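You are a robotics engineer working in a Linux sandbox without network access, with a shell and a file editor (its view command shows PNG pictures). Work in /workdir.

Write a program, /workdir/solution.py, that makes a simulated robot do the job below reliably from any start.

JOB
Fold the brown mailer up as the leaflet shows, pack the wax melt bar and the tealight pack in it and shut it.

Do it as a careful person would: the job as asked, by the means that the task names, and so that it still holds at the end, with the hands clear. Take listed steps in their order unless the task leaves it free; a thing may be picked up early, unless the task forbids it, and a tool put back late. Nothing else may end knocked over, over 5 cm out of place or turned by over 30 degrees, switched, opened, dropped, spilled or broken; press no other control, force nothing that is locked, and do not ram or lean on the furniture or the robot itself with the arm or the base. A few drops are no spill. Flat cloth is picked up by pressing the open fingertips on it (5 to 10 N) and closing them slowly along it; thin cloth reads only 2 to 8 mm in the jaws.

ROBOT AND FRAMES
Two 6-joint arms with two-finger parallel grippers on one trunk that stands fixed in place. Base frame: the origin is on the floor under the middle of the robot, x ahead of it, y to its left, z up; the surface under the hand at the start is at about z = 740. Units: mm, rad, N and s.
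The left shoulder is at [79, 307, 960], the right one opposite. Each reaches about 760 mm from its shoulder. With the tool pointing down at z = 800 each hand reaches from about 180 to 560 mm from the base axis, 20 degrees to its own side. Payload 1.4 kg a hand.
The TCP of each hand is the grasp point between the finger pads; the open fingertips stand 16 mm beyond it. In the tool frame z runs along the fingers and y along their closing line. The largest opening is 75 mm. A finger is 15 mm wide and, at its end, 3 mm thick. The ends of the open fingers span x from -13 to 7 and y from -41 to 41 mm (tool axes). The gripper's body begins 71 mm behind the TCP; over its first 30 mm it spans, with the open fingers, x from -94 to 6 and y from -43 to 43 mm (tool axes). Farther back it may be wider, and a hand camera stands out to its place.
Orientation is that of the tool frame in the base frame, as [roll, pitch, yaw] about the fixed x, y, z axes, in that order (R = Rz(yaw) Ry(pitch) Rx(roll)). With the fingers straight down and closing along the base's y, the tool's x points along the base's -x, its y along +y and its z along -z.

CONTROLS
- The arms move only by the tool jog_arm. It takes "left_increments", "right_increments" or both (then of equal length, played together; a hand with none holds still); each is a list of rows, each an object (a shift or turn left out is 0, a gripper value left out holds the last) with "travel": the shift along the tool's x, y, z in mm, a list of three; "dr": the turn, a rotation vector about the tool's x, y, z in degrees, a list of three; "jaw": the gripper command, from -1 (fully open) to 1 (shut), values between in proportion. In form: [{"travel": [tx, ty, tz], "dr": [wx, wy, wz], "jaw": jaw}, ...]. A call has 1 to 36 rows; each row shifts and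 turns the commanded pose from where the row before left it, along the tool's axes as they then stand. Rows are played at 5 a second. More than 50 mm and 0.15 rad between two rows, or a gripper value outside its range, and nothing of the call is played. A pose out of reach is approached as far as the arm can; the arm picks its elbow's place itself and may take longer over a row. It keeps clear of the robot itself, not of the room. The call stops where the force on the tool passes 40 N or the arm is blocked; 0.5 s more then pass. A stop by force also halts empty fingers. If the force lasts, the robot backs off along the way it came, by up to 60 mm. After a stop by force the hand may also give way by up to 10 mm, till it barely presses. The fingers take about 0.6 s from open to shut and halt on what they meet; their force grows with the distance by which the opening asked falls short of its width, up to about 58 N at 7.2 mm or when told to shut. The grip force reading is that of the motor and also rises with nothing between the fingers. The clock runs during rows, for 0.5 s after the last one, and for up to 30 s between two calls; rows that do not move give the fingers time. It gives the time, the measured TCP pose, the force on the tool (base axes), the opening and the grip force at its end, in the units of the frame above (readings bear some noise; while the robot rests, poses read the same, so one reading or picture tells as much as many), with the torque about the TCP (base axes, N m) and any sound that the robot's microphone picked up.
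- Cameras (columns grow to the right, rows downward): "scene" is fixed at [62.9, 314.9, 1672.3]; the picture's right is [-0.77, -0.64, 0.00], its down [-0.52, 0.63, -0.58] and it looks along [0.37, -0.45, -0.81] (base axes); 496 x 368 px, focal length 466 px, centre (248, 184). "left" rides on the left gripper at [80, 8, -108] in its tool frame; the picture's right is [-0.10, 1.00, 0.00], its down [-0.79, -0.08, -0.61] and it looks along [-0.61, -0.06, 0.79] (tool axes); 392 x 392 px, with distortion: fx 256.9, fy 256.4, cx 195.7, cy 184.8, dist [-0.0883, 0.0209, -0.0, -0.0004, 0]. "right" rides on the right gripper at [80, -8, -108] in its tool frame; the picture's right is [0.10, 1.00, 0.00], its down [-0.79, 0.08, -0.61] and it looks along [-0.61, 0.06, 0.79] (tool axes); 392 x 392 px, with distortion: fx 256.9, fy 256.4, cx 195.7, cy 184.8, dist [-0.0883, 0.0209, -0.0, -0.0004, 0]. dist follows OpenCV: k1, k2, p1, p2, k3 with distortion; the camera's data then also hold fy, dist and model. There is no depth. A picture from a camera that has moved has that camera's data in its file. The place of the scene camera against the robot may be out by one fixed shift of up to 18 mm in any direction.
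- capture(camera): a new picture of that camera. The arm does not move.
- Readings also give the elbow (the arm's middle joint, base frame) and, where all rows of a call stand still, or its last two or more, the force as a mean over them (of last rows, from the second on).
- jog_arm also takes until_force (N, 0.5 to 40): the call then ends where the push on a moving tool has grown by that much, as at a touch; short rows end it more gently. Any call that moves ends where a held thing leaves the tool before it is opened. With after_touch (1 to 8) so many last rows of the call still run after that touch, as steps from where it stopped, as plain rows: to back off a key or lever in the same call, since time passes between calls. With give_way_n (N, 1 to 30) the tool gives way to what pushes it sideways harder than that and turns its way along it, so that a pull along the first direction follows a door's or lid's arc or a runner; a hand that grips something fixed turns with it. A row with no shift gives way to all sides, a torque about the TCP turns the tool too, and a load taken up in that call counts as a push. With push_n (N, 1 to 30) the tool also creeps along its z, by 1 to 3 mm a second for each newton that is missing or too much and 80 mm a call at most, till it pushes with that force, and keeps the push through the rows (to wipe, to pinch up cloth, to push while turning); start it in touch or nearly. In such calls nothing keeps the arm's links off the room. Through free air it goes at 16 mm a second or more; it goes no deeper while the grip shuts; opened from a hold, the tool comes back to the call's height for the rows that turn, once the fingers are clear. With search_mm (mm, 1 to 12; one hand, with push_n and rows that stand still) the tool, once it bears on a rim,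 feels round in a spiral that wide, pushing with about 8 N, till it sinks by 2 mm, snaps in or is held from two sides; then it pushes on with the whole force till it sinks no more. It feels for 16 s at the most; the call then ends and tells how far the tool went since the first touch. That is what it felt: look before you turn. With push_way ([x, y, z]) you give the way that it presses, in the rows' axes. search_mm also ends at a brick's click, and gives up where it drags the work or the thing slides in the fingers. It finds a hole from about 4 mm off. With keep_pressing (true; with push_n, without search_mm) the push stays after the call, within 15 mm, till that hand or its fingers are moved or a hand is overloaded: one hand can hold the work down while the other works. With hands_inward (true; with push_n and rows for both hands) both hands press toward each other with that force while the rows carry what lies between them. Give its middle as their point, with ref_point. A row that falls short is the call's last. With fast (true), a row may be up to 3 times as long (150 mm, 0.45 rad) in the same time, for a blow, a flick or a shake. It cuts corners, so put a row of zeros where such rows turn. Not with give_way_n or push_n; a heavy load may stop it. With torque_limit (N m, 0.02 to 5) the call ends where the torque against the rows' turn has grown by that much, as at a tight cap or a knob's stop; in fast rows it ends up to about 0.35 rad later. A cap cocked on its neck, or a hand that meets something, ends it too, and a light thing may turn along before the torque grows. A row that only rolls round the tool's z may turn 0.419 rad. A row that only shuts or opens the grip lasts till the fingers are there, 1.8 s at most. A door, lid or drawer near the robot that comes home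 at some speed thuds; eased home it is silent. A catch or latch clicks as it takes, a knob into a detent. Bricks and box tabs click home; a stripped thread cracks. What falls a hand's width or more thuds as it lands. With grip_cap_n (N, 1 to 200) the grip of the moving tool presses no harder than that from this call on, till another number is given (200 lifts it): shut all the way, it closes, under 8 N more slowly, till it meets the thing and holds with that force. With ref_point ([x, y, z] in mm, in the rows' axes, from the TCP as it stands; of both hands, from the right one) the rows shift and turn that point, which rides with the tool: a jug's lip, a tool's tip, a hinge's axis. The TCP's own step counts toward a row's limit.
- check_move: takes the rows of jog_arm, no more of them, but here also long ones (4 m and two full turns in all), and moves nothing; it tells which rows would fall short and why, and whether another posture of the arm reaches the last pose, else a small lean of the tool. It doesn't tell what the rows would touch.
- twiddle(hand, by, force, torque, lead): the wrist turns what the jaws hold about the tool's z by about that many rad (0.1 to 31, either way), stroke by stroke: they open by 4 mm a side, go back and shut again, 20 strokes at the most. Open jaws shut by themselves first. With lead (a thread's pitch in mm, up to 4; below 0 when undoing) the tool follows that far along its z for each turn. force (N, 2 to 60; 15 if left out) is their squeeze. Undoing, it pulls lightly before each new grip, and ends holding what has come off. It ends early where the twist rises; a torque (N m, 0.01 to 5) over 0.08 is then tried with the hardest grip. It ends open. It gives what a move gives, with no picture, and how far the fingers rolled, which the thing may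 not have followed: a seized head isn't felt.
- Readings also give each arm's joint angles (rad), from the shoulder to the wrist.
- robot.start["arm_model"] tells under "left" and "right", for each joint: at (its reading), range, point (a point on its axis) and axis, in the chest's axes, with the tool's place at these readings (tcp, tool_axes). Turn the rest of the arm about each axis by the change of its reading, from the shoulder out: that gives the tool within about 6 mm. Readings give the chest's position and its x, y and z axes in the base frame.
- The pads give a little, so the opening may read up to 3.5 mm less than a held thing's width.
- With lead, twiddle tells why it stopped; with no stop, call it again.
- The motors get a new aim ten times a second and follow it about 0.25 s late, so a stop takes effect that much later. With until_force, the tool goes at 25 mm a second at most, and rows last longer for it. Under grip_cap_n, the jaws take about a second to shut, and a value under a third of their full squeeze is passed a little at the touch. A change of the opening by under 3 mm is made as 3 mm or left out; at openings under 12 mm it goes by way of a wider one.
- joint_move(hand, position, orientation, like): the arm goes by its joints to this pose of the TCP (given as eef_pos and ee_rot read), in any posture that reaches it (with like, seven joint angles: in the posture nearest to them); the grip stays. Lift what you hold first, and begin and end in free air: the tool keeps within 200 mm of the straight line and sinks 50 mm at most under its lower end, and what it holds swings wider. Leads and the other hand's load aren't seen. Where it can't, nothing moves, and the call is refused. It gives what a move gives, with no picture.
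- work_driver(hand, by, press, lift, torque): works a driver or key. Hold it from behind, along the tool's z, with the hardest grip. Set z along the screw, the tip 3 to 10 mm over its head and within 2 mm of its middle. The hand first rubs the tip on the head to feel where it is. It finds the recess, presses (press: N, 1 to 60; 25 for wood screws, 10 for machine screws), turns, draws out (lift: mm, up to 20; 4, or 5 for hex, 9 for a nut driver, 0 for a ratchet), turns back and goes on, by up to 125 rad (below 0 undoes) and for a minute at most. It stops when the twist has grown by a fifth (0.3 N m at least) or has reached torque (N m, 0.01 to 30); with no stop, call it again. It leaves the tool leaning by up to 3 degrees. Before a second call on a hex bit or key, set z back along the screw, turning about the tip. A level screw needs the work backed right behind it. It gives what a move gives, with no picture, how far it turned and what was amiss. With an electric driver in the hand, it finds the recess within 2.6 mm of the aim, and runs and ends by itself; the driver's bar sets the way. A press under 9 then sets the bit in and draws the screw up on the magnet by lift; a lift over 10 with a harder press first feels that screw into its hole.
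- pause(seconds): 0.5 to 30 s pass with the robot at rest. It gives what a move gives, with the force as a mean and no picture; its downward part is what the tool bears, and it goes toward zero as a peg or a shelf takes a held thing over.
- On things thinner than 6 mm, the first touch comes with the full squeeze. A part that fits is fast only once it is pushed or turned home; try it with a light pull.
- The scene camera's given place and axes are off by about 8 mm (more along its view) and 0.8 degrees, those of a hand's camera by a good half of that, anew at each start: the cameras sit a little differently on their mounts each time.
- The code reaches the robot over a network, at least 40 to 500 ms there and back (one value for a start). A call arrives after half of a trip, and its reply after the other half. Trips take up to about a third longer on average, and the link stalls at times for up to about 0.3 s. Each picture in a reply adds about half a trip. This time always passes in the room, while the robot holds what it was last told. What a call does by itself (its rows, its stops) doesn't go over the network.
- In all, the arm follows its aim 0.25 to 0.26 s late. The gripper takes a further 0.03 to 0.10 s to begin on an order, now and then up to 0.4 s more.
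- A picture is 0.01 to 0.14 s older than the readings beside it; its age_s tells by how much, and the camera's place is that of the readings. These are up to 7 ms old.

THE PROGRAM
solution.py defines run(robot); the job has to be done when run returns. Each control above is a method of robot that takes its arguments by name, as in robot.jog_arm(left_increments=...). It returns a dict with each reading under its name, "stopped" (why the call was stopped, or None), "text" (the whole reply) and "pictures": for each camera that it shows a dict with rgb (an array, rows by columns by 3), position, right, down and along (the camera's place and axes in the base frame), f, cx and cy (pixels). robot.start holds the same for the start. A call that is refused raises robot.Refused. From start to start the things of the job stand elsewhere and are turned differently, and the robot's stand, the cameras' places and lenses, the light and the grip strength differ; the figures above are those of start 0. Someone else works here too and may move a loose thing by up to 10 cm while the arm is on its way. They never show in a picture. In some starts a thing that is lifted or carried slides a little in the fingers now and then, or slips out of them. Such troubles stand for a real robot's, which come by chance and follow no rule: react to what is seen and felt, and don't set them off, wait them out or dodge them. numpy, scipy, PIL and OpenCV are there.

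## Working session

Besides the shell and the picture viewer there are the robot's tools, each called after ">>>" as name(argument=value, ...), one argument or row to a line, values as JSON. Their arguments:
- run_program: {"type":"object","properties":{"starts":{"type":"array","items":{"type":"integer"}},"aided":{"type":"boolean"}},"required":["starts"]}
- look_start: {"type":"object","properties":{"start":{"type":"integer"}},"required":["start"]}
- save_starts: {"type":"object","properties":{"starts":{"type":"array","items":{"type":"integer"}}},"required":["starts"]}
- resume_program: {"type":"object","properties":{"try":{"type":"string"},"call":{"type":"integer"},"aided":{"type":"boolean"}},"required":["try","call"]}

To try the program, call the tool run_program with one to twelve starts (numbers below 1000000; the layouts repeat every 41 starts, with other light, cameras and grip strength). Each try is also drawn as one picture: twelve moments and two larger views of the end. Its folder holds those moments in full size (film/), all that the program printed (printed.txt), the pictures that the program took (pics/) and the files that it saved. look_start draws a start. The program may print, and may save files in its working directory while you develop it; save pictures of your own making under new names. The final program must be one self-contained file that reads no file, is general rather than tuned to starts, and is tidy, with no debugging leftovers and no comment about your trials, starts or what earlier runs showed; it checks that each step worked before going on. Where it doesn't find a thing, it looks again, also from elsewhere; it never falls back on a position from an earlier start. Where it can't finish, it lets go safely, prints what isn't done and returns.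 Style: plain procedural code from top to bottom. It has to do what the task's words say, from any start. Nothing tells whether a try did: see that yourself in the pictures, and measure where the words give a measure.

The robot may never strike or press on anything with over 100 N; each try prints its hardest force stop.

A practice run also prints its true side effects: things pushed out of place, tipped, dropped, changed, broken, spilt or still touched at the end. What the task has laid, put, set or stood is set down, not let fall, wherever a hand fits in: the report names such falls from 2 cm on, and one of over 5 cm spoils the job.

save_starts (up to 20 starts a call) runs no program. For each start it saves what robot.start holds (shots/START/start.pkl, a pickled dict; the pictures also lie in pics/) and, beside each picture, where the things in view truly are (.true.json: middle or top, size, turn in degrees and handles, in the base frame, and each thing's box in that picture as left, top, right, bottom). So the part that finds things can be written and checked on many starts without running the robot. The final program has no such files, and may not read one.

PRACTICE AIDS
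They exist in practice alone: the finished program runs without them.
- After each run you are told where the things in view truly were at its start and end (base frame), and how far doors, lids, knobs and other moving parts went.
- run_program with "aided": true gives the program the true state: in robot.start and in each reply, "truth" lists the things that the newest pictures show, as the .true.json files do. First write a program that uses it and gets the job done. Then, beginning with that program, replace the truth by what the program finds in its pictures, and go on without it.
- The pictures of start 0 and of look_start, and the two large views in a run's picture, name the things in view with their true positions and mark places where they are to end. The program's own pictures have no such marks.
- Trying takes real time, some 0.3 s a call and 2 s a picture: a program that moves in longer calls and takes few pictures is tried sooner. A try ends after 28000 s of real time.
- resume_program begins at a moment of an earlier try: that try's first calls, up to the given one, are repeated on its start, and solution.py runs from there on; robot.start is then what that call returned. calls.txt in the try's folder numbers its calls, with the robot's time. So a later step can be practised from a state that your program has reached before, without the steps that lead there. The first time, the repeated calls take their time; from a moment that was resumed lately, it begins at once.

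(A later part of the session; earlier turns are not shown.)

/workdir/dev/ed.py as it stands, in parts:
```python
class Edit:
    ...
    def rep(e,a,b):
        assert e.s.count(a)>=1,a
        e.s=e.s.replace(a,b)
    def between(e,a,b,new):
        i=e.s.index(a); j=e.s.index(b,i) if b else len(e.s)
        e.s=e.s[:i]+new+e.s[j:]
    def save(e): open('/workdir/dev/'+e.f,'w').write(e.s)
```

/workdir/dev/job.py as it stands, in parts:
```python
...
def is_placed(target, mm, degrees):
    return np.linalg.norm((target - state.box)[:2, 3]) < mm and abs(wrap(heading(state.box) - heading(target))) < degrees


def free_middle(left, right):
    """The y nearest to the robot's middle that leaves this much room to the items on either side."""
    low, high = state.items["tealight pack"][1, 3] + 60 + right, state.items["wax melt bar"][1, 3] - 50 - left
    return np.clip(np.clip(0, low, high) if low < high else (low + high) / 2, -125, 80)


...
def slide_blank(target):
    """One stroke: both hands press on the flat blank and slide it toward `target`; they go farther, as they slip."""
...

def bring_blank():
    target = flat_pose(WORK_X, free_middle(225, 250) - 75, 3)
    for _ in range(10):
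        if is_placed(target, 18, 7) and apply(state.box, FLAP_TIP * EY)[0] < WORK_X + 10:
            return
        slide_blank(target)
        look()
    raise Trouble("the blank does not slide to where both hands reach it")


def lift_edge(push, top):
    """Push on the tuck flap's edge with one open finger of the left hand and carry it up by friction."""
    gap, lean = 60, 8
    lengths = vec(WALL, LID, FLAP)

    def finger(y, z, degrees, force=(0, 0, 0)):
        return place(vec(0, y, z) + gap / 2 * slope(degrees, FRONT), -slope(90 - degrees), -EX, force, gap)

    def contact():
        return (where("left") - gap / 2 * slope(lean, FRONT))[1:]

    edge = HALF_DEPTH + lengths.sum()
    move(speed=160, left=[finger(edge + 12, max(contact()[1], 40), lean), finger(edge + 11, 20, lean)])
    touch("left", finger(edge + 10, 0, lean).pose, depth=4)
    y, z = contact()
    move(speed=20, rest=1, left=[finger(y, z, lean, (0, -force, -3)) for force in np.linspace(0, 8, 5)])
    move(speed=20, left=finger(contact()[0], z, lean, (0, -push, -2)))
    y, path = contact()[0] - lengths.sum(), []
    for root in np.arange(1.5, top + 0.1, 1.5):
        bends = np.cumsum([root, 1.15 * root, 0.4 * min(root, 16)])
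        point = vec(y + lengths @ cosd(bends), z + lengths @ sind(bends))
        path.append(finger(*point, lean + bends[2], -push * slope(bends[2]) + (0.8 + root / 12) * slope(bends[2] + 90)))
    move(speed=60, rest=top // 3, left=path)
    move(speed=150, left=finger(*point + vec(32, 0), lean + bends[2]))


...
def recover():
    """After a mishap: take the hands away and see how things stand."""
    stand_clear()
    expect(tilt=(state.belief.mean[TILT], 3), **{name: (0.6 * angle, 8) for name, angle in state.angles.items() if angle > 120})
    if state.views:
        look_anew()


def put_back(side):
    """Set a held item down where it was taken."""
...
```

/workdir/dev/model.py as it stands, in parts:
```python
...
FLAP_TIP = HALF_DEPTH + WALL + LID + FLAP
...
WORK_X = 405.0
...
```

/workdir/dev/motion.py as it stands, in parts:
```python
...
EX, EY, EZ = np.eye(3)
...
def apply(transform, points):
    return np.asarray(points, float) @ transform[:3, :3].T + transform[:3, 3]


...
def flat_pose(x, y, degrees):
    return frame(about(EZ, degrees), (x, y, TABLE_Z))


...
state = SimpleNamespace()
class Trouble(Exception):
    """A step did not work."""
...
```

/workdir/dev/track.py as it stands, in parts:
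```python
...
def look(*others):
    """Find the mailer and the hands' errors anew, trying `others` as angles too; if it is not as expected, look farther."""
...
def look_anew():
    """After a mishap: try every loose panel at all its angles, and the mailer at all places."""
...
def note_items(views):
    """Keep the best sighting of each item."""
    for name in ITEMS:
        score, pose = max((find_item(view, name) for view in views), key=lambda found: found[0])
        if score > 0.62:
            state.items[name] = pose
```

```bash
cd /workdir/dev; cat motion.py
```

```text
import re
from contextlib import suppress
from types import SimpleNamespace

import cv2
import numpy as np
from scipy.spatial.transform import Rotation

# ---------------------------------------------------------------- geometry

SIDES = ("left", "right")
SIGN = {"left": -1, "right": 1}
OTHER = {"left": "right", "right": "left"}
TABLE_Z = 740.0
EX, EY, EZ = np.eye(3)


def vec(*values):
    return np.array(values, float)


def sind(degrees):
    return np.sin(np.radians(degrees))


def cosd(degrees):
    return np.cos(np.radians(degrees))


def wrap(degrees):
    return (degrees + 180) % 360 - 180


def unit(v):
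    v = np.asarray(v, float)
    return v / np.linalg.norm(v)


def turn(rotvec):
    return cv2.Rodrigues(np.asarray(rotvec, float))[0]


def rotvec_of(matrix):
    return Rotation.from_matrix(matrix).as_rotvec()


def about(axis, degrees):
    return turn(unit(axis) * np.radians(degrees))


def frame(rotation=np.eye(3), origin=(0, 0, 0)):
    result = np.eye(4)
    result[:3, :3], result[:3, 3] = rotation, origin
    return result


def apply(transform, points):
    return np.asarray(points, float) @ transform[:3, :3].T + transform[:3, 3]


def invert(transform):
    return frame(transform[:3, :3].T, -transform[:3, :3].T @ transform[:3, 3])


def blend(a, b, share):
    rotation = a[:3, :3] @ turn(share * rotvec_of(a[:3, :3].T @ b[:3, :3]))
    return frame(rotation, a[:3, 3] + share * (b[:3, 3] - a[:3, 3]))


def flat_pose(x, y, degrees):
    return frame(about(EZ, degrees), (x, y, TABLE_Z))


def heading(pose):
    return np.degrees(np.arctan2(pose[1, 0], pose[0, 0]))


def tool(point, along, edge):
    """Fingertip pose: fingers pointing `along`, their straight edge facing `edge`."""
    z = unit(along)
    x = unit(edge - z * (z @ edge))
    return frame(np.stack([x, np.cross(z, x), z], 1), point)


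# ---------------------------------------------------------------- arms

JOINTS = [0, 1, 3, 4, 5, 6]
TIP = frame(origin=(0, 0, 16))
STIFFNESS = vec(80, 80, 80, 10, 10, 10)
LAG = np.radians([0.31, 1.08, 0.85, 1.0, 0.87, 0.8])
SAG = np.radians([0.0, 0.5, 0.5, 10.0, 13.0, 10.0])
# How far the joints keep from their limits; with the elbow nearly straight, friction would read as a large force.
MARGIN = np.array([[0.035, 0.035, 0.65, 0.035, 0.035, 0.035], [-0.035] * 6])
ROW_MM, ROW_RAD = 46.0, 0.14
NO_ERROR = np.zeros(9)

state = SimpleNamespace()


class Trouble(Exception):
    """A step did not work."""


def set_up(robot):
    state.robot, state.reply, state.arms, state.clicks = robot, robot.start, {}, 0
    chest = vec(*robot.start["chest position"])
    for side in SIDES:
        model = robot.start["arm_model"][side]
        home = frame(Rotation.from_matrix(np.array(model["tool_axes"]).T).as_matrix(), model["tcp"] + chest)
        arm = SimpleNamespace(
            at=np.array(model["at"])[JOINTS], limits=np.array(model["range"])[JOINTS],
            points=np.array(model["point"])[JOINTS] + chest,
            axes=np.array([unit(model["axis"][j]) for j in JOINTS]), home=home @ TIP,
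            jaw=-1.0, error=NO_ERROR, lean=np.zeros(6), force=np.zeros(3), adrift=False, grip=None)
        state.arms[side] = arm
        arm.aim = read_tip(side)
        arm.goal = read_joints(side)


def forward(side, q, error=NO_ERROR):
    """Fingertip pose, Jacobian and joint places at the readings q; an arm's error is six angles and a shift."""
    arm = state.arms[side]
    rotation, shift, q = np.eye(3), error[6:], q + error[:6]
    points, axes = np.empty((6, 3)), np.empty((6, 3))
    for j in range(6):
        points[j], axes[j] = rotation @ arm.points[j] + shift, rotation @ arm.axes[j]
        rotation = rotation @ turn(arm.axes[j] * (q[j] - arm.at[j]))
        shift = points[j] - rotation @ arm.points[j]
    pose = frame(rotation, shift) @ arm.home
    return pose, np.vstack([np.cross(axes, pose[:3, 3] - points).T, axes.T]), points


def inverse(side, pose, q, error=NO_ERROR, margin=MARGIN):
    """Joint angles for a fingertip pose; where it is out of reach the lean gives way, not the place."""
    low, high = state.arms[side].limits.T + margin
    weight = vec(1, 1, 1, 25, 25, 25)
    q = np.clip(q, low, high)
    for _ in range(60):
        now, jacobian, _ = forward(side, q, error)
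        miss = np.r_[pose[:3, 3] - now[:3, 3], cv2.Rodrigues(pose[:3, :3] @ now[:3, :3].T)[0].ravel()]
        jacobian = jacobian * weight[:, None]
        for _ in range(3):
            step = np.linalg.solve(jacobian.T @ jacobian + 2.0 * np.eye(6), jacobian.T @ (miss * weight))
            stuck = ((q <= low) & (step < 0)) | ((q >= high) & (step > 0))
            if not stuck.any():
                break
            jacobian[:, stuck] = 0
        q = np.clip(q + step * min(1.0, 0.3 / (np.abs(step).max() + 1e-9)), low, high)
        if np.abs(step).max() < 1e-4:
            break
    return q, np.linalg.norm(miss[:3]), np.degrees(np.linalg.norm(miss[3:]))


def read_tip(side):
    rotation = Rotation.from_euler("xyz", state.reply[side + "_ee_rot"]).as_matrix()
    return frame(rotation, state.reply[side + "_eef_pos"]) @ TIP


def read_joints(side):
    return inverse(side, read_tip(side), np.array(state.reply[side + "_joint angles"])[JOINTS], margin=[[-0.05], [0.05]])[0]


def tip(side):
    """Where the fingertips are, with the measured error of this arm taken out."""
    return forward(side, read_joints(side), state.arms[side].error)[0]


def goal(side):
    return forward(side, state.arms[side].goal, state.arms[side].error)[0]


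def opening_of(side):
    return state.reply[side + "_opening"]


def jaw_for(opening):
    return float(np.clip(1 - opening / 37.5, -1, 1))


def way(pose, force=(0, 0, 0), opening=None):
    return SimpleNamespace(pose=pose, force=np.asarray(force, float), opening=opening)


def sag(side, q):
    """By how much each joint must be led to bear the part of the hand's weight that the motors miss."""
    pose, jacobian, points = forward(side, q)
    return SAG * np.cross(jacobian[3:].T, apply(pose, (-30, 0, -130)) - points)[:, 2] / 1000


def order_for(side, q, force=np.zeros(3)):
    """The aim that brings the joints to q: each is led by its friction and by the wanted force."""
    arm = state.arms[side]
    arm.lean = np.clip(arm.lean + (q - arm.goal) / np.radians(0.12), -1, 1)
    arm.goal, arm.force = q, force
    torque = forward(side, q)[1][:3].T @ force / 1000
    order = q + LAG * arm.lean + sag(side, q) + torque / STIFFNESS
    return forward(side, np.clip(order, *(arm.limits.T + [[0.005], [-0.005]])))[0]


def plan_rows(side, ways, shares):
    """Rows that lead along straight lines through the waypoints."""
    arm = state.arms[side]
    rows, start, force = [], goal(side), arm.force
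    for point, part in zip(ways, shares):
        for share in part:
            q, miss, lean = inverse(side, blend(start, point.pose, share), arm.goal, arm.error)
            rows.append((order_for(side, q, force + (point.force - force) * share), point.opening))
        if miss > 2 or lean > 6 or q[4] < 0.25: print('IK', side, 'miss %.0f lean %.0f' % (miss, lean), np.round(q, 2).tolist())
        start, force = point.pose, point.force
    return rows


def row_shares(span, speed, last):
    """Shares of a stretch at the ends of its rows; a last stretch slows down, so that the arm does not overshoot."""
    brake = [mm for mm in (12.0, 3.0) if last and mm < 0.6 * min(span, speed / 5)]
    cruise = 1 - max(brake, default=0) / max(span, 1e-6)
    count = max(1, int(np.ceil(cruise * span / (speed / 5) - 0.2)))
    return list(np.linspace(0, cruise, count + 1)[1:]) + [1 - mm / span for mm in brake[1:]] + [1.0] * bool(brake)


def posture(side, pose):
    """Joint angles for a pose, found from the middle of the joints' ranges."""
    arm = state.arms[side]
    offset = pose[:3, 3] - arm.points[0]
    swing = np.arctan2(offset[1], offset[0]) * arm.axes[0, 2]
    found = [inverse(side, pose, vec(swing, 0.4, 1.7, 0.6, 1.3, roll), arm.error) for roll in (0, -1.4, 1.4)]
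    return min(found, key=lambda result: round(result[1] + result[2]))


def fly(speed=220, **hands):
    """Go through free air by the joints; the fingertips keep above the straight line between both ends."""
    ends = {side: way(point) if isinstance(point, np.ndarray) else point for side, point in hands.items()}
    joints = {side: (state.arms[side].goal, posture(side, end.pose)[0]) for side, end in ends.items()}
    spans = [max(np.linalg.norm((ends[side].pose - goal(side))[:3, 3]), 170 * np.abs(b - a).max())
             for side, (a, b) in joints.items()]
    shares = row_shares(max(spans), speed, True)
    rows = {side: [] for side in ends}
    for side, (a, b) in joints.items():
        first, last = forward(side, a)[0][:3, 3], forward(side, b)[0][:3, 3]
        for share in shares:
            q = a + share * (b - a)
            pose = frame(forward(side, q)[0][:3, :3], first + share * (last - first))
            rows[side].append((order_for(side, inverse(side, pose, q)[0]), ends[side].opening))
    play(rows)
    anchor(*ends)


def anchor(*sides):
    """In free air: state the aims outright, since after a stop they are known only roughly."""
    for side in sides:
        arm = state.arms[side]
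        if arm.adrift:
            pose = arm.aim @ invert(TIP)
            with suppress(state.robot.Refused):
                state.reply = state.robot.joint_move(
                    hand=side, position=pose[:3, 3].tolist(), like=state.reply[side + "_joint angles"],
                    orientation=Rotation.from_matrix(pose[:3, :3]).as_euler("xyz").tolist())
                arm.adrift = False


def split_rows(rows):
    """The same rows of absolute aims, with long steps divided."""
    last, result = {side: state.arms[side].aim for side in rows}, {side: [] for side in rows}
    for row in zip(*rows.values()):
        steps = [TIP @ invert(last[side]) @ aim @ invert(TIP) for side, (aim, _) in zip(rows, row)]
        parts = 1 + int(max(max(np.linalg.norm(step[:3, 3]) / ROW_MM, np.linalg.norm(rotvec_of(step[:3, :3])) / ROW_RAD)
                            for step in steps))
        for side, (aim, opening) in zip(rows, row):
            result[side] += [(blend(last[side], aim, (part + 1) / parts), opening) for part in range(parts)]
            last[side] = aim
    return result


def increment(side, aim, opening):
    arm = state.arms[side]
    step = TIP @ invert(arm.aim) @ aim @ invert(TIP)
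    arm.aim, arm.jaw = aim, arm.jaw if opening is None else jaw_for(opening)
    return {"travel": step[:3, 3].tolist(), "dr": np.degrees(rotvec_of(step[:3, :3])).tolist(), "jaw": arm.jaw}


def play(rows, **options):
    """Send rows of absolute fingertip aims. After a harmless stop both hands take up their aims again and go on."""
    stops = 0
    while any(rows.values()):
        rows = split_rows(rows)
        aims = {side: state.arms[side].aim for side in SIDES}
        state.reply = state.robot.jog_arm(**{side + "_increments": [increment(side, *row) for row in part[:36]]
                                             for side, part in rows.items()}, **options)
        state.clicks += "click" in state.reply["text"]
        fault = state.reply["stopped"] or next((line for line in state.reply["text"].splitlines() if "short" in line), None)
        count, done = len(next(iter(rows.values()))), 36
        if fault:
            print("STOP", fault[:150])
            stops += 1
            for side in SIDES:
                state.arms[side].aim, state.arms[side].adrift = read_tip(side), True
            if stops > 3 or "blocked" in fault or "force" in fault:
                for side in SIDES:
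                    state.arms[side].goal, state.arms[side].force = read_joints(side), np.zeros(3)
                raise Trouble("a move was stopped: " + fault)
            rows = {side: rows.get(side, [(aims[side], None)] * count) for side in SIDES}
            done = min(int(re.search(r"row (\d+)|$", fault).group(1) or 1), count - ("short" not in fault))
        rows = {side: part[done:] for side, part in rows.items()}


def move(speed=100, rest=0, options={}, **hands):
    """Move one or both hands through poses or waypoints at `speed` mm/s."""
    paths = {}
    for side, path in hands.items():
        path = path if isinstance(path, list) else [path]
        paths[side] = [way(point) if isinstance(point, np.ndarray) else point for point in path]
    length = max(len(path) for path in paths.values())
    spans = np.zeros(length)
    for side, path in paths.items():
        path += [path[-1]] * (length - len(path))
        poses = [goal(side)] + [point.pose for point in path]
        for k, (a, b) in enumerate(zip(poses, poses[1:])):
            spans[k] = max(spans[k], np.linalg.norm(b[:3, 3] - a[:3, 3]),
                           200 * np.linalg.norm(rotvec_of(a[:3, :3].T @ b[:3, :3])))
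    shares = [row_shares(span, speed, k == length - 1) for k, span in enumerate(spans)]
    rows = {side: plan_rows(side, path, shares) for side, path in paths.items()}
    play({side: part + [part[-1]] * rest for side, part in rows.items()}, **options)


def touch(side, pose, depth=5.0, height=12.0):
    """Set the fingertips down near `pose` and stay where they landed."""
    move(speed=120, **{side: frame(origin=(0, 0, height)) @ pose})
    move(speed=35, rest=1, **{side: frame(origin=(0, 0, -depth)) @ pose})
    state.arms[side].goal = read_joints(side)
    return tip(side)
```

```bash
cd /workdir/dev; cat model.py; sed -n 1,236p track.py; cat ed.py; cat ../runs/107_start67/dev.txt | head -60
```

```text
# ---------------------------------------------------------------- the mailer

HALF_DEPTH, WALL, LID, FLAP = 51.5, 63.0, 99.6, 58.0
FLAP_TIP = HALF_DEPTH + WALL + LID + FLAP
FRONT, BACK = -1, 1
WORK_X = 405.0


def cut_panels():
    """Each panel's parent and its outline on the flat blank; the first two corners lie on its crease."""
    def symmetric(half):
        return [(-half[0][0], half[0][1])] + half + [(-x, y) for x, y in half[:0:-1]]

    panels = {"base": (None, symmetric([(88.2, -51.5), (88.2, 51.5)])),
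              "front": ("base", [(-x, -y) for x, y in
                                 symmetric([(84.9, 51.5), (84.9, 114.5), (12, 114.5), (8, 106), (0.1, 103)])]),
              "back": ("base", symmetric([(84.9, 51.5), (84.9, 114.5)])),
              "lid": ("back", symmetric([(77.1, 114.5), (77.1, 214.1)])),
              "flap": ("lid", symmetric([(72, 214.1), (72, 252), (66.5, 266.5), (52, 272)]))}
    ear = [(84.9, 113), (84.9, 55), (128, 55), (131.5, 59), (131.5, 97), (108, 111)]
    for side in SIDES:
        for name, parent, outline in (
                ("back ear", "back", ear), ("front ear", "front", [(x, -y) for x, y in ear[1::-1] + ear[:1:-1]]),
                ("outer", "base", [(88.2, 53), (88.2, -53), (151.3, -53), (151.3, 53)]),
                ("top", side + " outer", [(151.3, 51), (151.3, -51), (158.2, -51), (158.2, 51)]),
                ("inner", side + " top", [(158.2, 49), (158.2, -49), (219.3, -46), (219.3, 46)]),
                ("lid wing", "lid", [(77.1, 209), (77.1, 116), (90, 119), (105, 129), (120, 146), (130, 160), (130, 190)])):
            if side == "left":
                outline = [(-x, y) for x, y in outline[1::-1] + outline[:1:-1]]
            panels[f"{side} {name}"] = (parent, outline)
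    return {name: (parent, np.array([(x, y, 1.5) for x, y in outline])) for name, (parent, outline) in panels.items()}


PANELS = cut_panels()
HINGES = list(PANELS)[1:]


def fold(angles):
    """Where each panel is, in the mailer's frame, at these angles of the creases."""
    poses = {"base": np.eye(4)}
    for name in HINGES:
        parent, outline = PANELS[name]
        rotation = about(outline[1] - outline[0], angles[name])
        poses[name] = poses[parent] @ frame(rotation, outline[0] - rotation @ outline[0])
    return poses


def corner(name, point):
    return apply(fold(state.angles)[name], (*point, 1.5))

# ---------------------------------------------------------------- keeping track of the mailer and the hands
# One vector holds what is not known exactly: the mailer's x, y and heading, its tilt about the back crease, the
# angles of its creases, a steady and a wandering part of each arm's error, and the error of the scene camera.

TILT = 3
SLOT = {name: 4 + k for k, name in enumerate(HINGES)}
STEADY = {"left": np.arange(20, 29), "right": np.arange(29, 38)}
WANDER = {"left": np.arange(38, 47), "right": np.arange(47, 56)}
SCENE = np.arange(56, 62)
ITEMS = {"tealight pack": (120, 42, 19), "wax melt bar": (100, 42, 18)}
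SURE, LOST = 0.3, 0.18
WANDER_SIZE = np.r_[np.radians([0.25, 0.25, 0.25, 0.6, 0.5, 0.5]), 1.5, 1.5, 2.0]


def start_tracking():
    spread = np.zeros((62, 62))
    spread[SCENE, SCENE] = vec(0.012, 0.012, 0.012, 10, 10, 14) ** 2
    for side in SIDES:
        steady = np.diag(np.r_[np.radians([1.5, 3, 4.5, 4.5, 2.5, 2.5]), 10, 10, 10] ** 2)
        at_tip = np.hstack([forward(side, read_joints(side))[1][:3], np.eye(3)])
        gain = steady @ at_tip.T @ np.linalg.inv(at_tip @ steady @ at_tip.T + 8 ** 2 * np.eye(3))
        spread[np.ix_(STEADY[side], STEADY[side])] = steady - gain @ at_tip @ steady
        spread[WANDER[side], WANDER[side]] = WANDER_SIZE ** 2
        state.arms[side].last_seen = np.zeros(9)
        state.arms[side].mount = invert(read_tip(side)) @ given_pose(state.reply["pictures"][side])
    adopt(belief_of(np.zeros(62), spread))
    state.last_angles, state.locked, state.items, state.tried, state.views = dict(state.angles), set(), {}, set(), []


def assume(belief, slots, values, doubts):
    """The belief with some of its values set anew."""
    mean, spread = belief.mean.copy(), belief.spread.copy()
    mean[slots], spread[slots], spread[:, slots] = values, 0, 0
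    spread[slots, slots] = np.square(doubts)
    return belief_of(mean, spread)


def expect(box=None, mm=0, degrees=0, tilt=(0, 0.7), **creases):
    """Note what the last moves should have done; a crease is given as (angle or None for unchanged, doubt)."""
    belief = assume(state.belief, TILT, *tilt)
    if box is not None:
        belief.mean[:3] = *box[:2, 3], heading(box)
    belief.spread[:3, :3] += np.diag([mm, mm, degrees]) ** 2
    for name, (angle, doubt) in creases.items():
        belief = assume(belief, SLOT[name], belief.mean[SLOT[name]] if angle is None else angle, doubt)
    adopt(belief)


def adopt(belief):
    state.belief, state.box = belief, flat_pose(*belief.mean[:3])
    state.angles = {name: belief.mean[slot] for name, slot in SLOT.items()}
    for side in SIDES:
        state.arms[side].error = belief.mean[STEADY[side]] + belief.mean[WANDER[side]]


def panel_poses(values):
    angles = {name: values[slot] + values[TILT] * (name == "back") for name, slot in SLOT.items()}
    rotation, hinge = about(-EX, values[TILT]), HALF_DEPTH * EY
    return flat_pose(*values[:3]) @ frame(rotation, hinge - rotation @ hinge) @ np.array(list(fold(angles).values()))


def take_view(camera, picture=None):
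    picture = picture or state.robot.capture(camera=camera)["pictures"][camera]
    view = SimpleNamespace(camera=camera, picture=picture, layers=colour_layers(picture["rgb"]))
    if camera in SIDES:
        arm, view.joints = state.arms[camera], read_joints(camera)
        now = np.r_[view.joints, arm.force / 20]
        kept = np.exp(-0.05 - np.linalg.norm(now - arm.last_seen) / 0.5)
        arm.last_seen, wander = now, WANDER[camera]
        for values in (state.belief.mean, state.belief.spread, state.belief.spread.T):
            values[wander] *= kept
        state.belief.spread[wander, wander] += (1 - kept ** 2) * WANDER_SIZE ** 2
    return view


def camera_pose(view, values):
    if view.camera == "scene":
        return given_pose(view.picture) @ frame(turn(values[SCENE[:3]]), values[SCENE[3:]])
    error = values[STEADY[view.camera]] + values[WANDER[view.camera]]
    return forward(view.camera, view.joints, error)[0] @ state.arms[view.camera].mount


def fit(views, belief):
    belief = belief_of(belief.mean, belief.spread)
    for view in views:
        own = SCENE if view.camera == "scene" else np.r_[STEADY[view.camera], WANDER[view.camera]]
        belief = align(view.picture, view.layers, belief, np.r_[:20, own],
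                       lambda values: invert(camera_pose(view, values)) @ panel_poses(values))
    return belief


def quality(belief):
    return belief.score / (belief.seen.sum() + 20)


def likely_places(view, prior, count=3):
    """Search the whole table for the mailer's outline, as it is folded now."""
    values, found = prior.mean.copy(), []
    to_camera = invert(camera_pose(view, values))
    red = cv2.blur(view.layers[..., 0], (3, 3))
    shifts = np.array([(x, y, 0) for x in range(-150, 171, 10) for y in range(-260, 221, 10)]) @ to_camera[:3, :3].T
    for degrees in range(-180, 180, 6):
        values[:3] = 420, 0, degrees
        poses = to_camera @ panel_poses(values)
        edges = edges_in_view(view.picture, poses, everywhere=True)
        rim = np.flatnonzero(edges.kind == OUTLINE)[::2]
        spots = pixels(view.picture, placed(poses, edges.panel[rim], edges.point[rim]) + shifts[:, None])
        inner, outer = (cv2.remap(np.dstack([red, view.layers[..., 2]]), np.float32(spots + side * edges.normal[rim]),
                                  None, cv2.INTER_LINEAR) for side in (-4, 4))
        score = (np.clip(inner[..., 0] - outer[..., 0], -0.06, 0.08) * inner[..., 1] * outer[..., 1]).sum(1)
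        found.append((score.max(), *(shifts[score.argmax()] @ to_camera[:3, :3])[:2] + (420, 0), degrees))
    places = []
    for _, *spot in sorted(found, reverse=True):
        if all(abs(wrap(spot[2] - other[2])) > 15 for other in places):
            places.append(spot)
    return places[:count]


def search(views, prior):
    """The best fit, wherever on the table the mailer is."""
    fits = [fit(views[k:] + views[:k], assume(prior, [0, 1, 2], spot, (25, 25, 5)))
            for k, view in enumerate(views) for spot in likely_places(view, prior)]
    return max(fits, key=lambda belief: belief.score)


def best_fit(views, prior):
    """Fit the pictures from what is expected; a panel that was to move far, or does not show, is tried at other angles too."""
    best = max(fit(views, prior), fit(views[::-1], prior), key=lambda belief: belief.score)
    for number, name in enumerate(HINGES, 1):
        expected, before = prior.mean[SLOT[name]], state.last_angles[name]
        trials = [(angle, 3) for angle in np.linspace(before, expected, int(abs(expected - before) / 20) + 1)[:-1]]
        if (name not in state.locked and best.seen[number] > 3
                and best.matched[number] < 0.1 * best.seen[number] < quality(best) * best.seen[number]):
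            trials += [(expected - 20, 6), (expected + 20, 6)]
        for angle, margin in trials:
            trial = assume(prior, SLOT[name], angle, 10)
            found = fit(views, trial)
            if found.score > best.score + margin and found.matched[number] > 0.3 * found.seen[number]:
                prior, best = trial, found
    return best


def widened(belief, mm, degrees, crease):
    spread = belief.spread.copy()
    spread[:20, :20] += np.diag([mm, mm, degrees, crease / 4] + [crease * (name not in state.locked) for name in HINGES]) ** 2
    return belief_of(belief.mean, spread)


def settle(views, belief):
    report(views, belief)
    if quality(belief) < LOST:
        raise Trouble("the mailer is not to be seen as it should be")
    adopt(belief)
    state.views, state.last_angles = views, dict(state.angles)


def look(*others):
    """Find the mailer and the hands' errors anew, trying `others` as angles too; if it is not as expected, look farther."""
    views = [take_view(camera) for camera in SIDES]
    prior = widened(state.belief, 1.2, 0.6, 1.2)
    starts = [prior] + [assume(prior, [SLOT[name] for name in angles], list(angles.values()), 5) for angles in others]
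    best = max((best_fit(views, start) for start in starts), key=lambda belief: belief.score)
    if quality(best) < SURE:
        views.append(take_view("scene"))
        best = max((best_fit(views, start) for start in (prior, widened(prior, 25, 10, 4))), key=lambda belief: belief.score)
    if quality(best) < SURE:
        found = search(views[::-1], widened(prior, 0, 0, 4))
        found = best_fit(views, assume(prior, [0, 1, 2], found.mean[:3], (8, 8, 3)))
        best = found if quality(found) > SURE else best
    settle(views, best)


def look_anew():
    """After a mishap: try every loose panel at all its angles, and the mailer at all places."""
    views = [take_view(camera) for camera in ("left", "right", "scene")]
    prior = widened(state.belief, 25, 10, 4)
    best = fit(views, prior)
    for attempt in range(2):
        for name in (name for name in HINGES if name not in state.locked):
            for angle in range(-40 if name == "lid" else 0, 101, 20):
                trial = assume(prior, SLOT[name], angle, 10)
                found = fit(views, trial) if abs(angle - best.mean[SLOT[name]]) > 12 else best
                if found.score > best.score + 4:
                    prior, best = assume(trial, [0, 1, 2], found.mean[:3], (15, 15, 6)), found
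        if quality(best) > SURE or attempt:
            break
        prior = assume(prior, [0, 1, 2], search(views[::-1], prior).mean[:3], (10, 10, 4))
        best = fit(views, prior)
    settle(views, best)


def top_view(view, height):
    """The picture's log colours as they lie on a level plane, at 2 mm a pixel, and where that plane is in view."""
    x, y = np.meshgrid(np.arange(200, 700, 2.0), np.arange(-620, 620, 2.0))
    points = apply(invert(camera_pose(view, state.belief.mean)), np.dstack([x, y, np.full_like(x, height)]))
    spots = np.float32(np.where(points[..., 2:] > 30, pixels(view.picture, points), -9))
    logs = np.log(cv2.GaussianBlur(view.picture["rgb"].astype(np.float32), (0, 0), 0.8) + 6)
    flat = cv2.remap(logs, spots, None, cv2.INTER_LINEAR)
    return flat, flat.min(2) > 1.7, np.dstack([x, y])


def find_item(view, name, floor=0):
    """How well, and where, an item's colour and size show in a picture."""
    length, width, height = ITEMS[name]
    flat, seen, places = top_view(view, TABLE_Z + floor + height / 2)
    red, green, blue = flat.transpose(2, 0, 1)
    wood = seen & (red - green > 0.05) & (green - blue > 0.15) & (green > 4.2)
    if wood.sum() < 500:
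        return 0.0, None
    warm, yellow = (layer - np.median(layer[wood]) for layer in (red - green, green - blue))
    if name == "tealight pack":
        mask = (yellow - 2.5 * warm > 0.3) & (yellow > 0.15)
    else:
        mask = (yellow < -0.25) & (red + blue - 2 * green > 0.06)
    mask = cv2.morphologyEx(np.float32(mask & seen & (green > 4.0)), cv2.MORPH_CLOSE, np.ones((5, 5)))
    foreign = np.float32(seen & (green > 4.2) & ((yellow < -0.2) | (warm < -0.12)) | (mask > 0))
    across, down = np.meshgrid(np.arange(-80, 81, 2.0), np.arange(-80, 81, 2.0))
    best = (0.0, None)
    for degrees in np.arange(0, 180, 3.0):
        outside = np.maximum(abs(across * cosd(degrees) + down * sind(degrees)) - length / 2,
                             abs(down * cosd(degrees) - across * sind(degrees)) - width / 2)
        inner, ring = np.clip(0.5 - outside / 8, 0, 1), np.clip(1 - abs(outside - 10) / 8, 0, 1)
        match = cv2.filter2D(mask, -1, inner / inner.sum()) - cv2.filter2D(foreign, -1, ring / ring.sum())
        _, score, _, (column, row) = cv2.minMaxLoc(match)
        if score > best[0]:
            best = score, flat_pose(*places[row, column], degrees)
    return best


def note_items(views):
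    """Keep the best sighting of each item."""
    for name in ITEMS:
        score, pose = max((find_item(view, name) for view in views), key=lambda found: found[0])
        if score > 0.62:
            state.items[name] = pose
class Edit:
    def __init__(e,f): e.f=f; e.s=open('/workdir/dev/'+f).read()
    def rep(e,a,b):
        assert e.s.count(a)>=1,a
        e.s=e.s.replace(a,b)
    def between(e,a,b,new):
        i=e.s.index(a); j=e.s.index(b,i) if b else len(e.s)
        e.s=e.s[:i]+new+e.s[j:]
    def save(e): open('/workdir/dev/'+e.f,'w').write(e.s)
calibrate 0 c0
  mount left 1.34
  mount right 1.62
survey 8 c3
  L0 c7 q0.73* [397 -144 y-41] 
crease_flap 9 c7
  L1 c13 q0.74 [432 -110 y-18] 
  L2 c19 q0.70 [421 -120 y1] 
  L3 c25 q0.80 [406 -127 y4] 
  L4 c28 q0.67 [406 -127 y4] 
  L5 c48 q0.74 [406 -127 y4] 
  L6 c64 q0.78 [406 -127 y4] 
  L7 c80 q0.79 [406 -127 y4] 
  L8 c96 q0.79 [406 -127 y4] 
TROUBLE the lid does not come off the table
  L9 c109 q0.79* [406 -127 y4] 
crease_flap 208 c109
  L10 c112 q0.68 [406 -127 y4] 
  L11 c132 q0.78 [406 -127 y4] 
  L12 c148 q0.79 [406 -127 y4] 
  L13 c164 q0.78 [406 -126 y4] 
  L14 c180 q0.78 [406 -126 y4] 
TROUBLE the lid does not come off the table
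  L15 c193 q0.80* [406 -126 y4] 
crease_flap 390 c193
  L16 c196 q0.68 [406 -126 y4]  | rt~-9
  L17 c216 q0.78 [406 -126 y4]  | rt~-10 ri~10
  L18 c232 q0.78 [406 -126 y4]  | rt~-10 ri~10
  L19 c248 q0.79 [407 -126 y4]  | rt~-10 ri~10
  L20 c264 q0.77 [407 -126 y4]  | rt~-10 ri~10
TROUBLE the lid does not come off the table
```

```bash
cd /workdir/dev; python3 - <<'E'
from ed import Edit
e=Edit('job.py')
e.between('def bring_blank():','def lift_edge','''def bring_blank():
    """Slide the blank to where both hands reach it, with room for a finger beyond the tuck flap."""
    target = flat_pose(WORK_X, free_middle(232, 230) - 75, 3)
    limits = WORK_X + 10, max(state.items["wax melt bar"][1, 3] - 75, target[1, 3] + FLAP_TIP + 10)
    for _ in range(10):
        if is_placed(target, 18, 7) and (apply(state.box, FLAP_TIP * EY)[:2] < limits).all():
            return
        slide_blank(target)
        look()
    raise Trouble("the blank does not slide to where both hands reach it")


''')
e.rep('''    if state.views:
        look_anew()
''','''    if state.views:
        look_anew()
    if not state.tried:
        note_items(state.views)
''')
e.save()
E
grep -n "def note_items" -A8 track.py; ls ../runs | tail -30; ls ../runs/105_start40; tail -25 ../runs/105_start40/calls.txt; cat ../runs/105_start40/printed.txt
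```

```text
231:def note_items(views):
232-    """Keep the best sighting of each item."""
233-    for name in ITEMS:
234-        score, pose = max((find_item(view, name) for view in views), key=lambda found: found[0])
235-        if score > 0.62:
236-            state.items[name] = pose
104_start36
104_start37
104_start38
104_start39
104_start5
105_start1001
105_start1002
105_start1003
105_start1004
105_start1005
105_start1006
105_start1007
105_start1008
105_start1009
105_start1010
105_start1011
105_start40
106_start1005
107_start1003
107_start1005
107_start42
107_start43
107_start49
107_start52
107_start53
107_start54
107_start67
107_start68
107_start78
107_start82
calls.txt
film
film.png
pics
printed.txt
solution.py
386 826.0 s capture
387 826.3 s capture
388 826.6 s capture
389 838.5 s jog_arm
390 838.7 s capture
391 839.0 s capture
392 845.1 s jog_arm
393 845.3 s capture
394 845.6 s capture
395 850.9 s jog_arm
396 855.4 s jog_arm
397 858.1 s jog_arm
398 860.3 s jog_arm
399 860.5 s capture
400 860.8 s capture
401 864.5 s jog_arm
402 866.8 s jog_arm
403 868.1 s jog_arm
404 869.4 s jog_arm
405 871.8 s jog_arm
406 873.1 s jog_arm
407 874.0 s jog_arm
408 876.7 s jog_arm
409 877.6 s jog_arm
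410 882.3 s jog_arm
shut_lid: a move was stopped: stopped in row 4 (right hand): the force on the tool passed its limit at 40 N (the readings are from after the stop); the commanded pose is now the measured one
The mailer is folded, packed and shut.
```

```bash
cd /workdir/dev; python3 - <<'E'
from ed import Edit
e=Edit('job.py')
e.rep('''    if not state.tried:
        note_items(state.views)
''','''        if not state.tried:
            note_items(state.views)
''')
e.save()
E
tail -45 ../runs/107_start49/dev.txt; tail -40 ../runs/107_start49/calls.txt | tr '\n' ';'; cat dbg.py loop.py X
```

```text
  packed 0.95 [0.3 1.1] true [1. 2.]
pack_tealights 632 c301
  item [ 430. -266.] 90 d [ 1. -3.] -1
  L32 c311 q0.45 [400 4 y-90]  | lt~85 li~95 rt~85 ri~93
  slip 0.72 4.7
down r goal [10.  0. 27.] err [0.2 4.4 0.5] felt [-0.9  0.3 -4.5] [400 4 y-90] 
  L33 c318 q0.60 [400 4 y-90]  | lt~85 li~95 rt~85 ri~93
  packed 0.92 [3.7 3.4] true [2. 5.]
fold_wings 667 c319
  L34 c321 q0.68 [400 4 y-90]  | lt~85 li~95 rt~84 ri~93
  L35 c325 q0.54 [400 4 y-90]  | lt~85 li~95 rt~84 ri~94
  L36 c333 q0.65 [400 0 y-90] llw=100 rlw=57 | d[8 0 -0] | lt~85 li~95 rt~84
    .clamped [404 -2 y-89] rlw=163
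  L37 c340 q0.51 [404 3 y-91] llw=57 | lt~85 rt~84 ri~94
    .clamped [402 -7 y-87 t1] llw=147 rlw=167
  L38 c347 q0.31 [405 -12 y-83 t1] rlw=99 | d[10 4 -4] | lt~85 li~95 llw~160 rt~84
    .forward [396 -21 y-88] back=91 llw=172 lid=58
  L39 c356 q0.48 [393 -23 y-86] llw=103 lid=24 | lt~84 li~96 rt~84 ri~93
shut_lid 749 c356
  L40 c359 q0.50 [393 -23 y-86]  | lt~85 li~95 rt~84 ri~93
  L41 c362 q0.60 [393 -23 y-86]  | lt~85 li~95 rt~84
  L42 c366 q0.47 [383 -24 y-86]  | d[9 -6 -2] | lt~85 li~95 rt~84 ri~94
  L43 c370 q0.66 [382 -24 y-86] flap=110 lid=44 | d[8 -7 -2] | lt~85 li~95 rt~84 ri~94
 r goal [ -3.6  -8.3 107.1] err [4.1 0.5 0.6] felt [-0.6  2.3 -1.8] [382 -24 y-86] 
 l goal [-3.1 57.2 42.8] err [2.1 3.5 8.1] felt [ 0.6 -2.8 -0.9] [382 -24 y-86] 
  L44 c373 q0.60 [382 -24 y-86] flap=115 | d[7 -7 -1] | lt~85 li~95 rt~84 ri~94
 r goal [  1.2  -7.1 106.4] err [1.6 2.5 1.1] felt [-0.6  4.8 -3.6] [382 -24 y-86] 
 l goal [-2.9 57.2 42.2] err [1.4 2.9 6.4] felt [-0.2 -4.1 -1.3] [382 -24 y-86] 
  L45 c376 q0.51 [382 -24 y-86] lid=74 | d[8 -7 -1] | lt~85 li~95 rt~84 ri~94
 r goal [  1.3 -18.9  73.4] err [ 1.8  1.  -2.3] felt [ 2.9 -0.3  5.4] [382 -24 y-86] 
 l goal [-2.5 57.2 42. ] err [1.2 2.9 6. ] felt [-0.2 -4.  -1.2] [382 -24 y-86] 
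    .tucked [379 -25 y-86] flap=94 lid=86
  L46 c380 q0.68 [378 -26 y-86]  | d[7 -6 -2] | lt~84 li~96 rt~84 ri~94
STOP stopped in row 4 (right hand): the force on the tool passed its limit at 40 N (the readings are from after the stop); the commanded pose is now the me
TROUBLE a move was stopped: stopped in row 4 (right hand): the force on the tool passed its limit at 40 N (the readings are from after the stop); the commanded pose is now the measured one
IK left miss 5 lean 15 [0.07, 1.02, 0.68, 1.5, 0.83, 0.05]
IK left miss 9 lean 13 [0.06, 0.93, 0.68, 1.5, 1.03, 0.04]
  L47 c398 q0.49* [382 -25 y-86] flap=88 lid=92 | d[2 -7 0] | back~82 lt~84 li~96 rt~84 ri~94
shut_lid 819 c398
  L48 c401 q0.31 [382 -25 y-86]  | d[5 -6 0] | back~84 lt~84 li~96 rt~83 ri~94
  L49 c404 q0.37 [382 -25 y-86]  | d[3 -7 -1] | back~84 lt~84 li~96 rt~83 ri~94
    .pressed [382 -25 y-86] 
  L50 c410 q0.53 [382 -25 y-86]  | lt~84 li~96 rt~83 ri~94
IK left miss 0 lean 14 [-0.08, 0.66, 1.24, 1.5, 0.73, -0.11]
IK right miss 0 lean 7 [-0.48, 0.27, 1.68, 1.5, 0.67, -2.02]
381 795.9 s jog_arm;382 797.9 s jog_arm;383 799.4 s jog_arm;384 800.6 s jog_arm;385 802.9 s jog_arm;386 803.7 s joint_move;387 805.1 s jog_arm;388 806.4 s jog_arm;389 809.2 s jog_arm;390 810.1 s joint_move;391 811.3 s jog_arm;392 812.1 s jog_arm;393 814.8 s jog_arm;394 815.6 s jog_arm;395 819.3 s jog_arm;396 819.4 s capture;397 819.6 s capture;398 819.8 s capture;399 831.8 s jog_arm;400 831.9 s capture;401 832.1 s capture;402 838.7 s jog_arm;403 838.8 s capture;404 839.0 s capture;405 844.2 s jog_arm;406 848.4 s jog_arm;407 851.1 s jog_arm;408 853.4 s jog_arm;409 853.5 s capture;410 853.7 s capture;411 857.4 s jog_arm;412 859.7 s jog_arm;413 860.9 s jog_arm;414 862.2 s jog_arm;415 864.4 s jog_arm;416 865.7 s jog_arm;417 866.5 s jog_arm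;418 869.4 s jog_arm;419 870.2 s jog_arm;420 874.9 s jog_arm;
# ---- development helpers
import pickle, time, base64, io, sys, builtins
OUT=io.StringIO()
def print(*a,**k): builtins.print(*a,**k,file=OUT)
np.set_printoptions(precision=1,suppress=True,linewidth=200)
STRICT=False; VERBOSE=False; RESUME=None; PEEK=True
SEEN={}; MARKS={}; LAST={}; LOG=[]
def short(n):
    n=n.replace('brown mailer ','')
    return {'front wall':'front','back wall':'back','tuck flap':'flap'}.get(n,n.replace('wall top','top').replace(' wall',''))
class Counter:
    def __init__(s,robot,n): s.robot,s.n,s.start,s.Refused=robot,n,robot.start,robot.Refused
    def __getattr__(s,name):
        def call(**k):
            r=getattr(s.robot,name)(**k); s.n+=1
            for t in r.get('truth',[]): SEEN[short(t['name'])]=dict(t,call=s.n)
            for l in r.get('text','').splitlines():
                if any(w in l.lower() for w in ('sound','click','heard','thud')): print('SOUND',l)
            return r
        return call
def begin(robot):
    if RESUME is None:
        set_up(robot); state.robot=Counter(robot,0); start_tracking()
        for t in robot.start.get('truth',[]): SEEN[short(t['name'])]=dict(t,call=0)
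        return None
    name,n,saved,seen=pickle.loads(base64.b64decode(RESUME))
    state.__dict__.update(saved); state.robot=Counter(robot,n); SEEN.update(seen)
    return {'crease_wings':'fold_wings'}.get(name,name)
def mark(name):
    saved={k:v for k,v in state.__dict__.items() if k not in('robot','views')}
    saved['reply']={k:v for k,v in state.reply.items() if k not in('pictures','truth')}
    MARKS[name]=pickle.dumps((name,state.robot.n,saved,SEEN)); pickle.dump(MARKS,open('marks.pkl','wb'))
def true_box():
    t=SEEN['brown mailer']; return frame(about(EZ,t['yaw']),[t['centre'][0],t['centre'][1],740.])
def angles():
    ab=lambda n:''.join(w[0] for w in n.split()) if ' ' in n else n
    new={n:t['now'] for n,t in sorted(SEEN.items()) if 'now' in t and abs(t['now']-LAST.get(n,0))>1.9}; LAST.update(new)
    return ' '.join(f"{ab(n)}={v:.0f}" for n,v in new.items())
def pose_text():
    m=SEEN['brown mailer']; return '[%.0f %.0f y%.0f%s]'%(*m['centre'][:2],m['yaw'],' t%d'%m['tilt'] if m['tilt'] else '')
def say(tag): print(' ',tag,pose_text(),angles())
def show(side,tag=''):
    B=state.box; t=invert(B)@tip(side); g=invert(B)@goal(side)
    print(f"{tag} {side[0]} goal",g[:3,3],'err',t[:3,3]-g[:3,3],'felt',B[:3,:3].T@felt(side),pose_text(),angles())
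def peek(tag):
    if PEEK and 'truth' in state.robot.start: say('  .'+tag)
def cap(c):
    return state.robot.capture(camera=c)['pictures'][c]
ab=lambda n:''.join(w[0] for w in n.split()) if ' ' in n else n
def report(views,b):
    m=b.mean; text='  L%d c%d q%.2f%s'%(len(LOG),state.robot.n,quality(b),'*'*(len(views)>2))
    if 'truth' in state.robot.start:
        t=SEEN['brown mailer']; d=(*(m[:2]-t['centre'][:2]),wrap(m[2]-t['yaw']))
        bad=' '.join('%s~%.0f'%(ab(n),m[SLOT[n]]+m[3]*(n=='back')) for n in HINGES if n in SEEN and SEEN[n]['call']>state.robot.n-3 and abs(m[SLOT[n]]+m[3]*(n=='back')-SEEN[n]['now'])>6)
        print(text,pose_text(),angles(),*(['| d[%.0f %.0f %.0f]'%d] if max(abs(d[0]),abs(d[1]),2*abs(d[2]))>6 else []),*(['|',bad] if bad else []))
    else:
        new={n:m[SLOT[n]] for n in HINGES if abs(m[SLOT[n]]-LAST.get(n,0))>4}; LAST.update(new)
        print(text,'[%.0f %.0f y%.0f]'%tuple(m[:3]),' '.join('%s=%.0f'%(ab(n),v) for n,v in new.items()))
    vs=[]
    for v in views:
        p=dict(v.picture); p['rgb']=cv2.imencode('.png',np.ascontiguousarray(p['rgb']))[1]; vs.append(dict(camera=v.camera,picture=p,joints=getattr(v,'joints',None)))
    LOG.append(dict(step=state.step,call=state.robot.n,views=vs,seen=dict(SEEN),prior=(state.belief.mean,np.float32(state.belief.spread)),mean=m,locked=set(state.locked),last=dict(state.last_angles),mounts={s:state.arms[s].mount for s in SIDES}))
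def report_item(name):
    p=state.items[name]; t=SEEN.get(name)
    print('  item',p[:2,3],round(heading(p)),*(('d',p[:2,3]-t['centre'][:2],round((heading(p)-t['yaw']+90)%180-90)) if t else ()))
def report_packed(name,score,offset):
    t=SEEN.get(name)
    print('  packed',round(score,2),offset,*(('true',apply(invert(true_box()),t['centre'])[:2]) if t else ()))
def felt(side):
    """Force of the fingertips on the work, from the give of the joints."""
    arm = state.arms[side]
    q = read_joints(side)
    order = inverse(side, arm.aim, q, margin=[[-0.05], [0.05]])[0]
    torque = STIFFNESS * (order - q - sag(side, q))
    doubt = STIFFNESS * LAG
    jacobian = forward(side, q)[1][:3].T / 1000
    return np.linalg.lstsq(jacobian / doubt[:, None], torque / doubt, rcond=None)[0]


TRIES=3
def run(robot):
    name=begin(robot); names=[s.__name__ for s in STEPS]; state.views=getattr(state,'views',[]); brief=[]
    try:
        for s in STEPS[names.index(name) if name in names else 0:]:
            for attempt in range(TRIES):
                try:
                    state.step=s.__name__
                    if attempt: mark('re%d_'%attempt+s.__name__); recover()
                    mark(s.__name__+(str(attempt+1) if attempt else '')); print(s.__name__,'%.0f c%d'%(state.reply['time_s'],state.robot.n)); s(); break
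                except (Trouble,robot.Refused) as t:
                    print('TROUBLE',t); brief.append('%s: %s'%(s.__name__,str(t)[:70]))
            else: mark('trouble'); break
        else: mark('end'); stand_clear(); brief.append('END')
    finally:
        if LOG: pickle.dump((LOG,dict(state.arms)),open('log.pkl','wb'))
        open('dev.txt','w').write(OUT.getvalue()); sys.stdout.write('\n'.join(brief)+'\n')
#!/bin/bash
cd /workdir/dev; ./b.sh -r "$1" "$2" motion.py model.py see.py track.py dbg.py job.py exp.py loop.py; python3 -c "compile(open('../solution.py').read(),'s','exec')"
```

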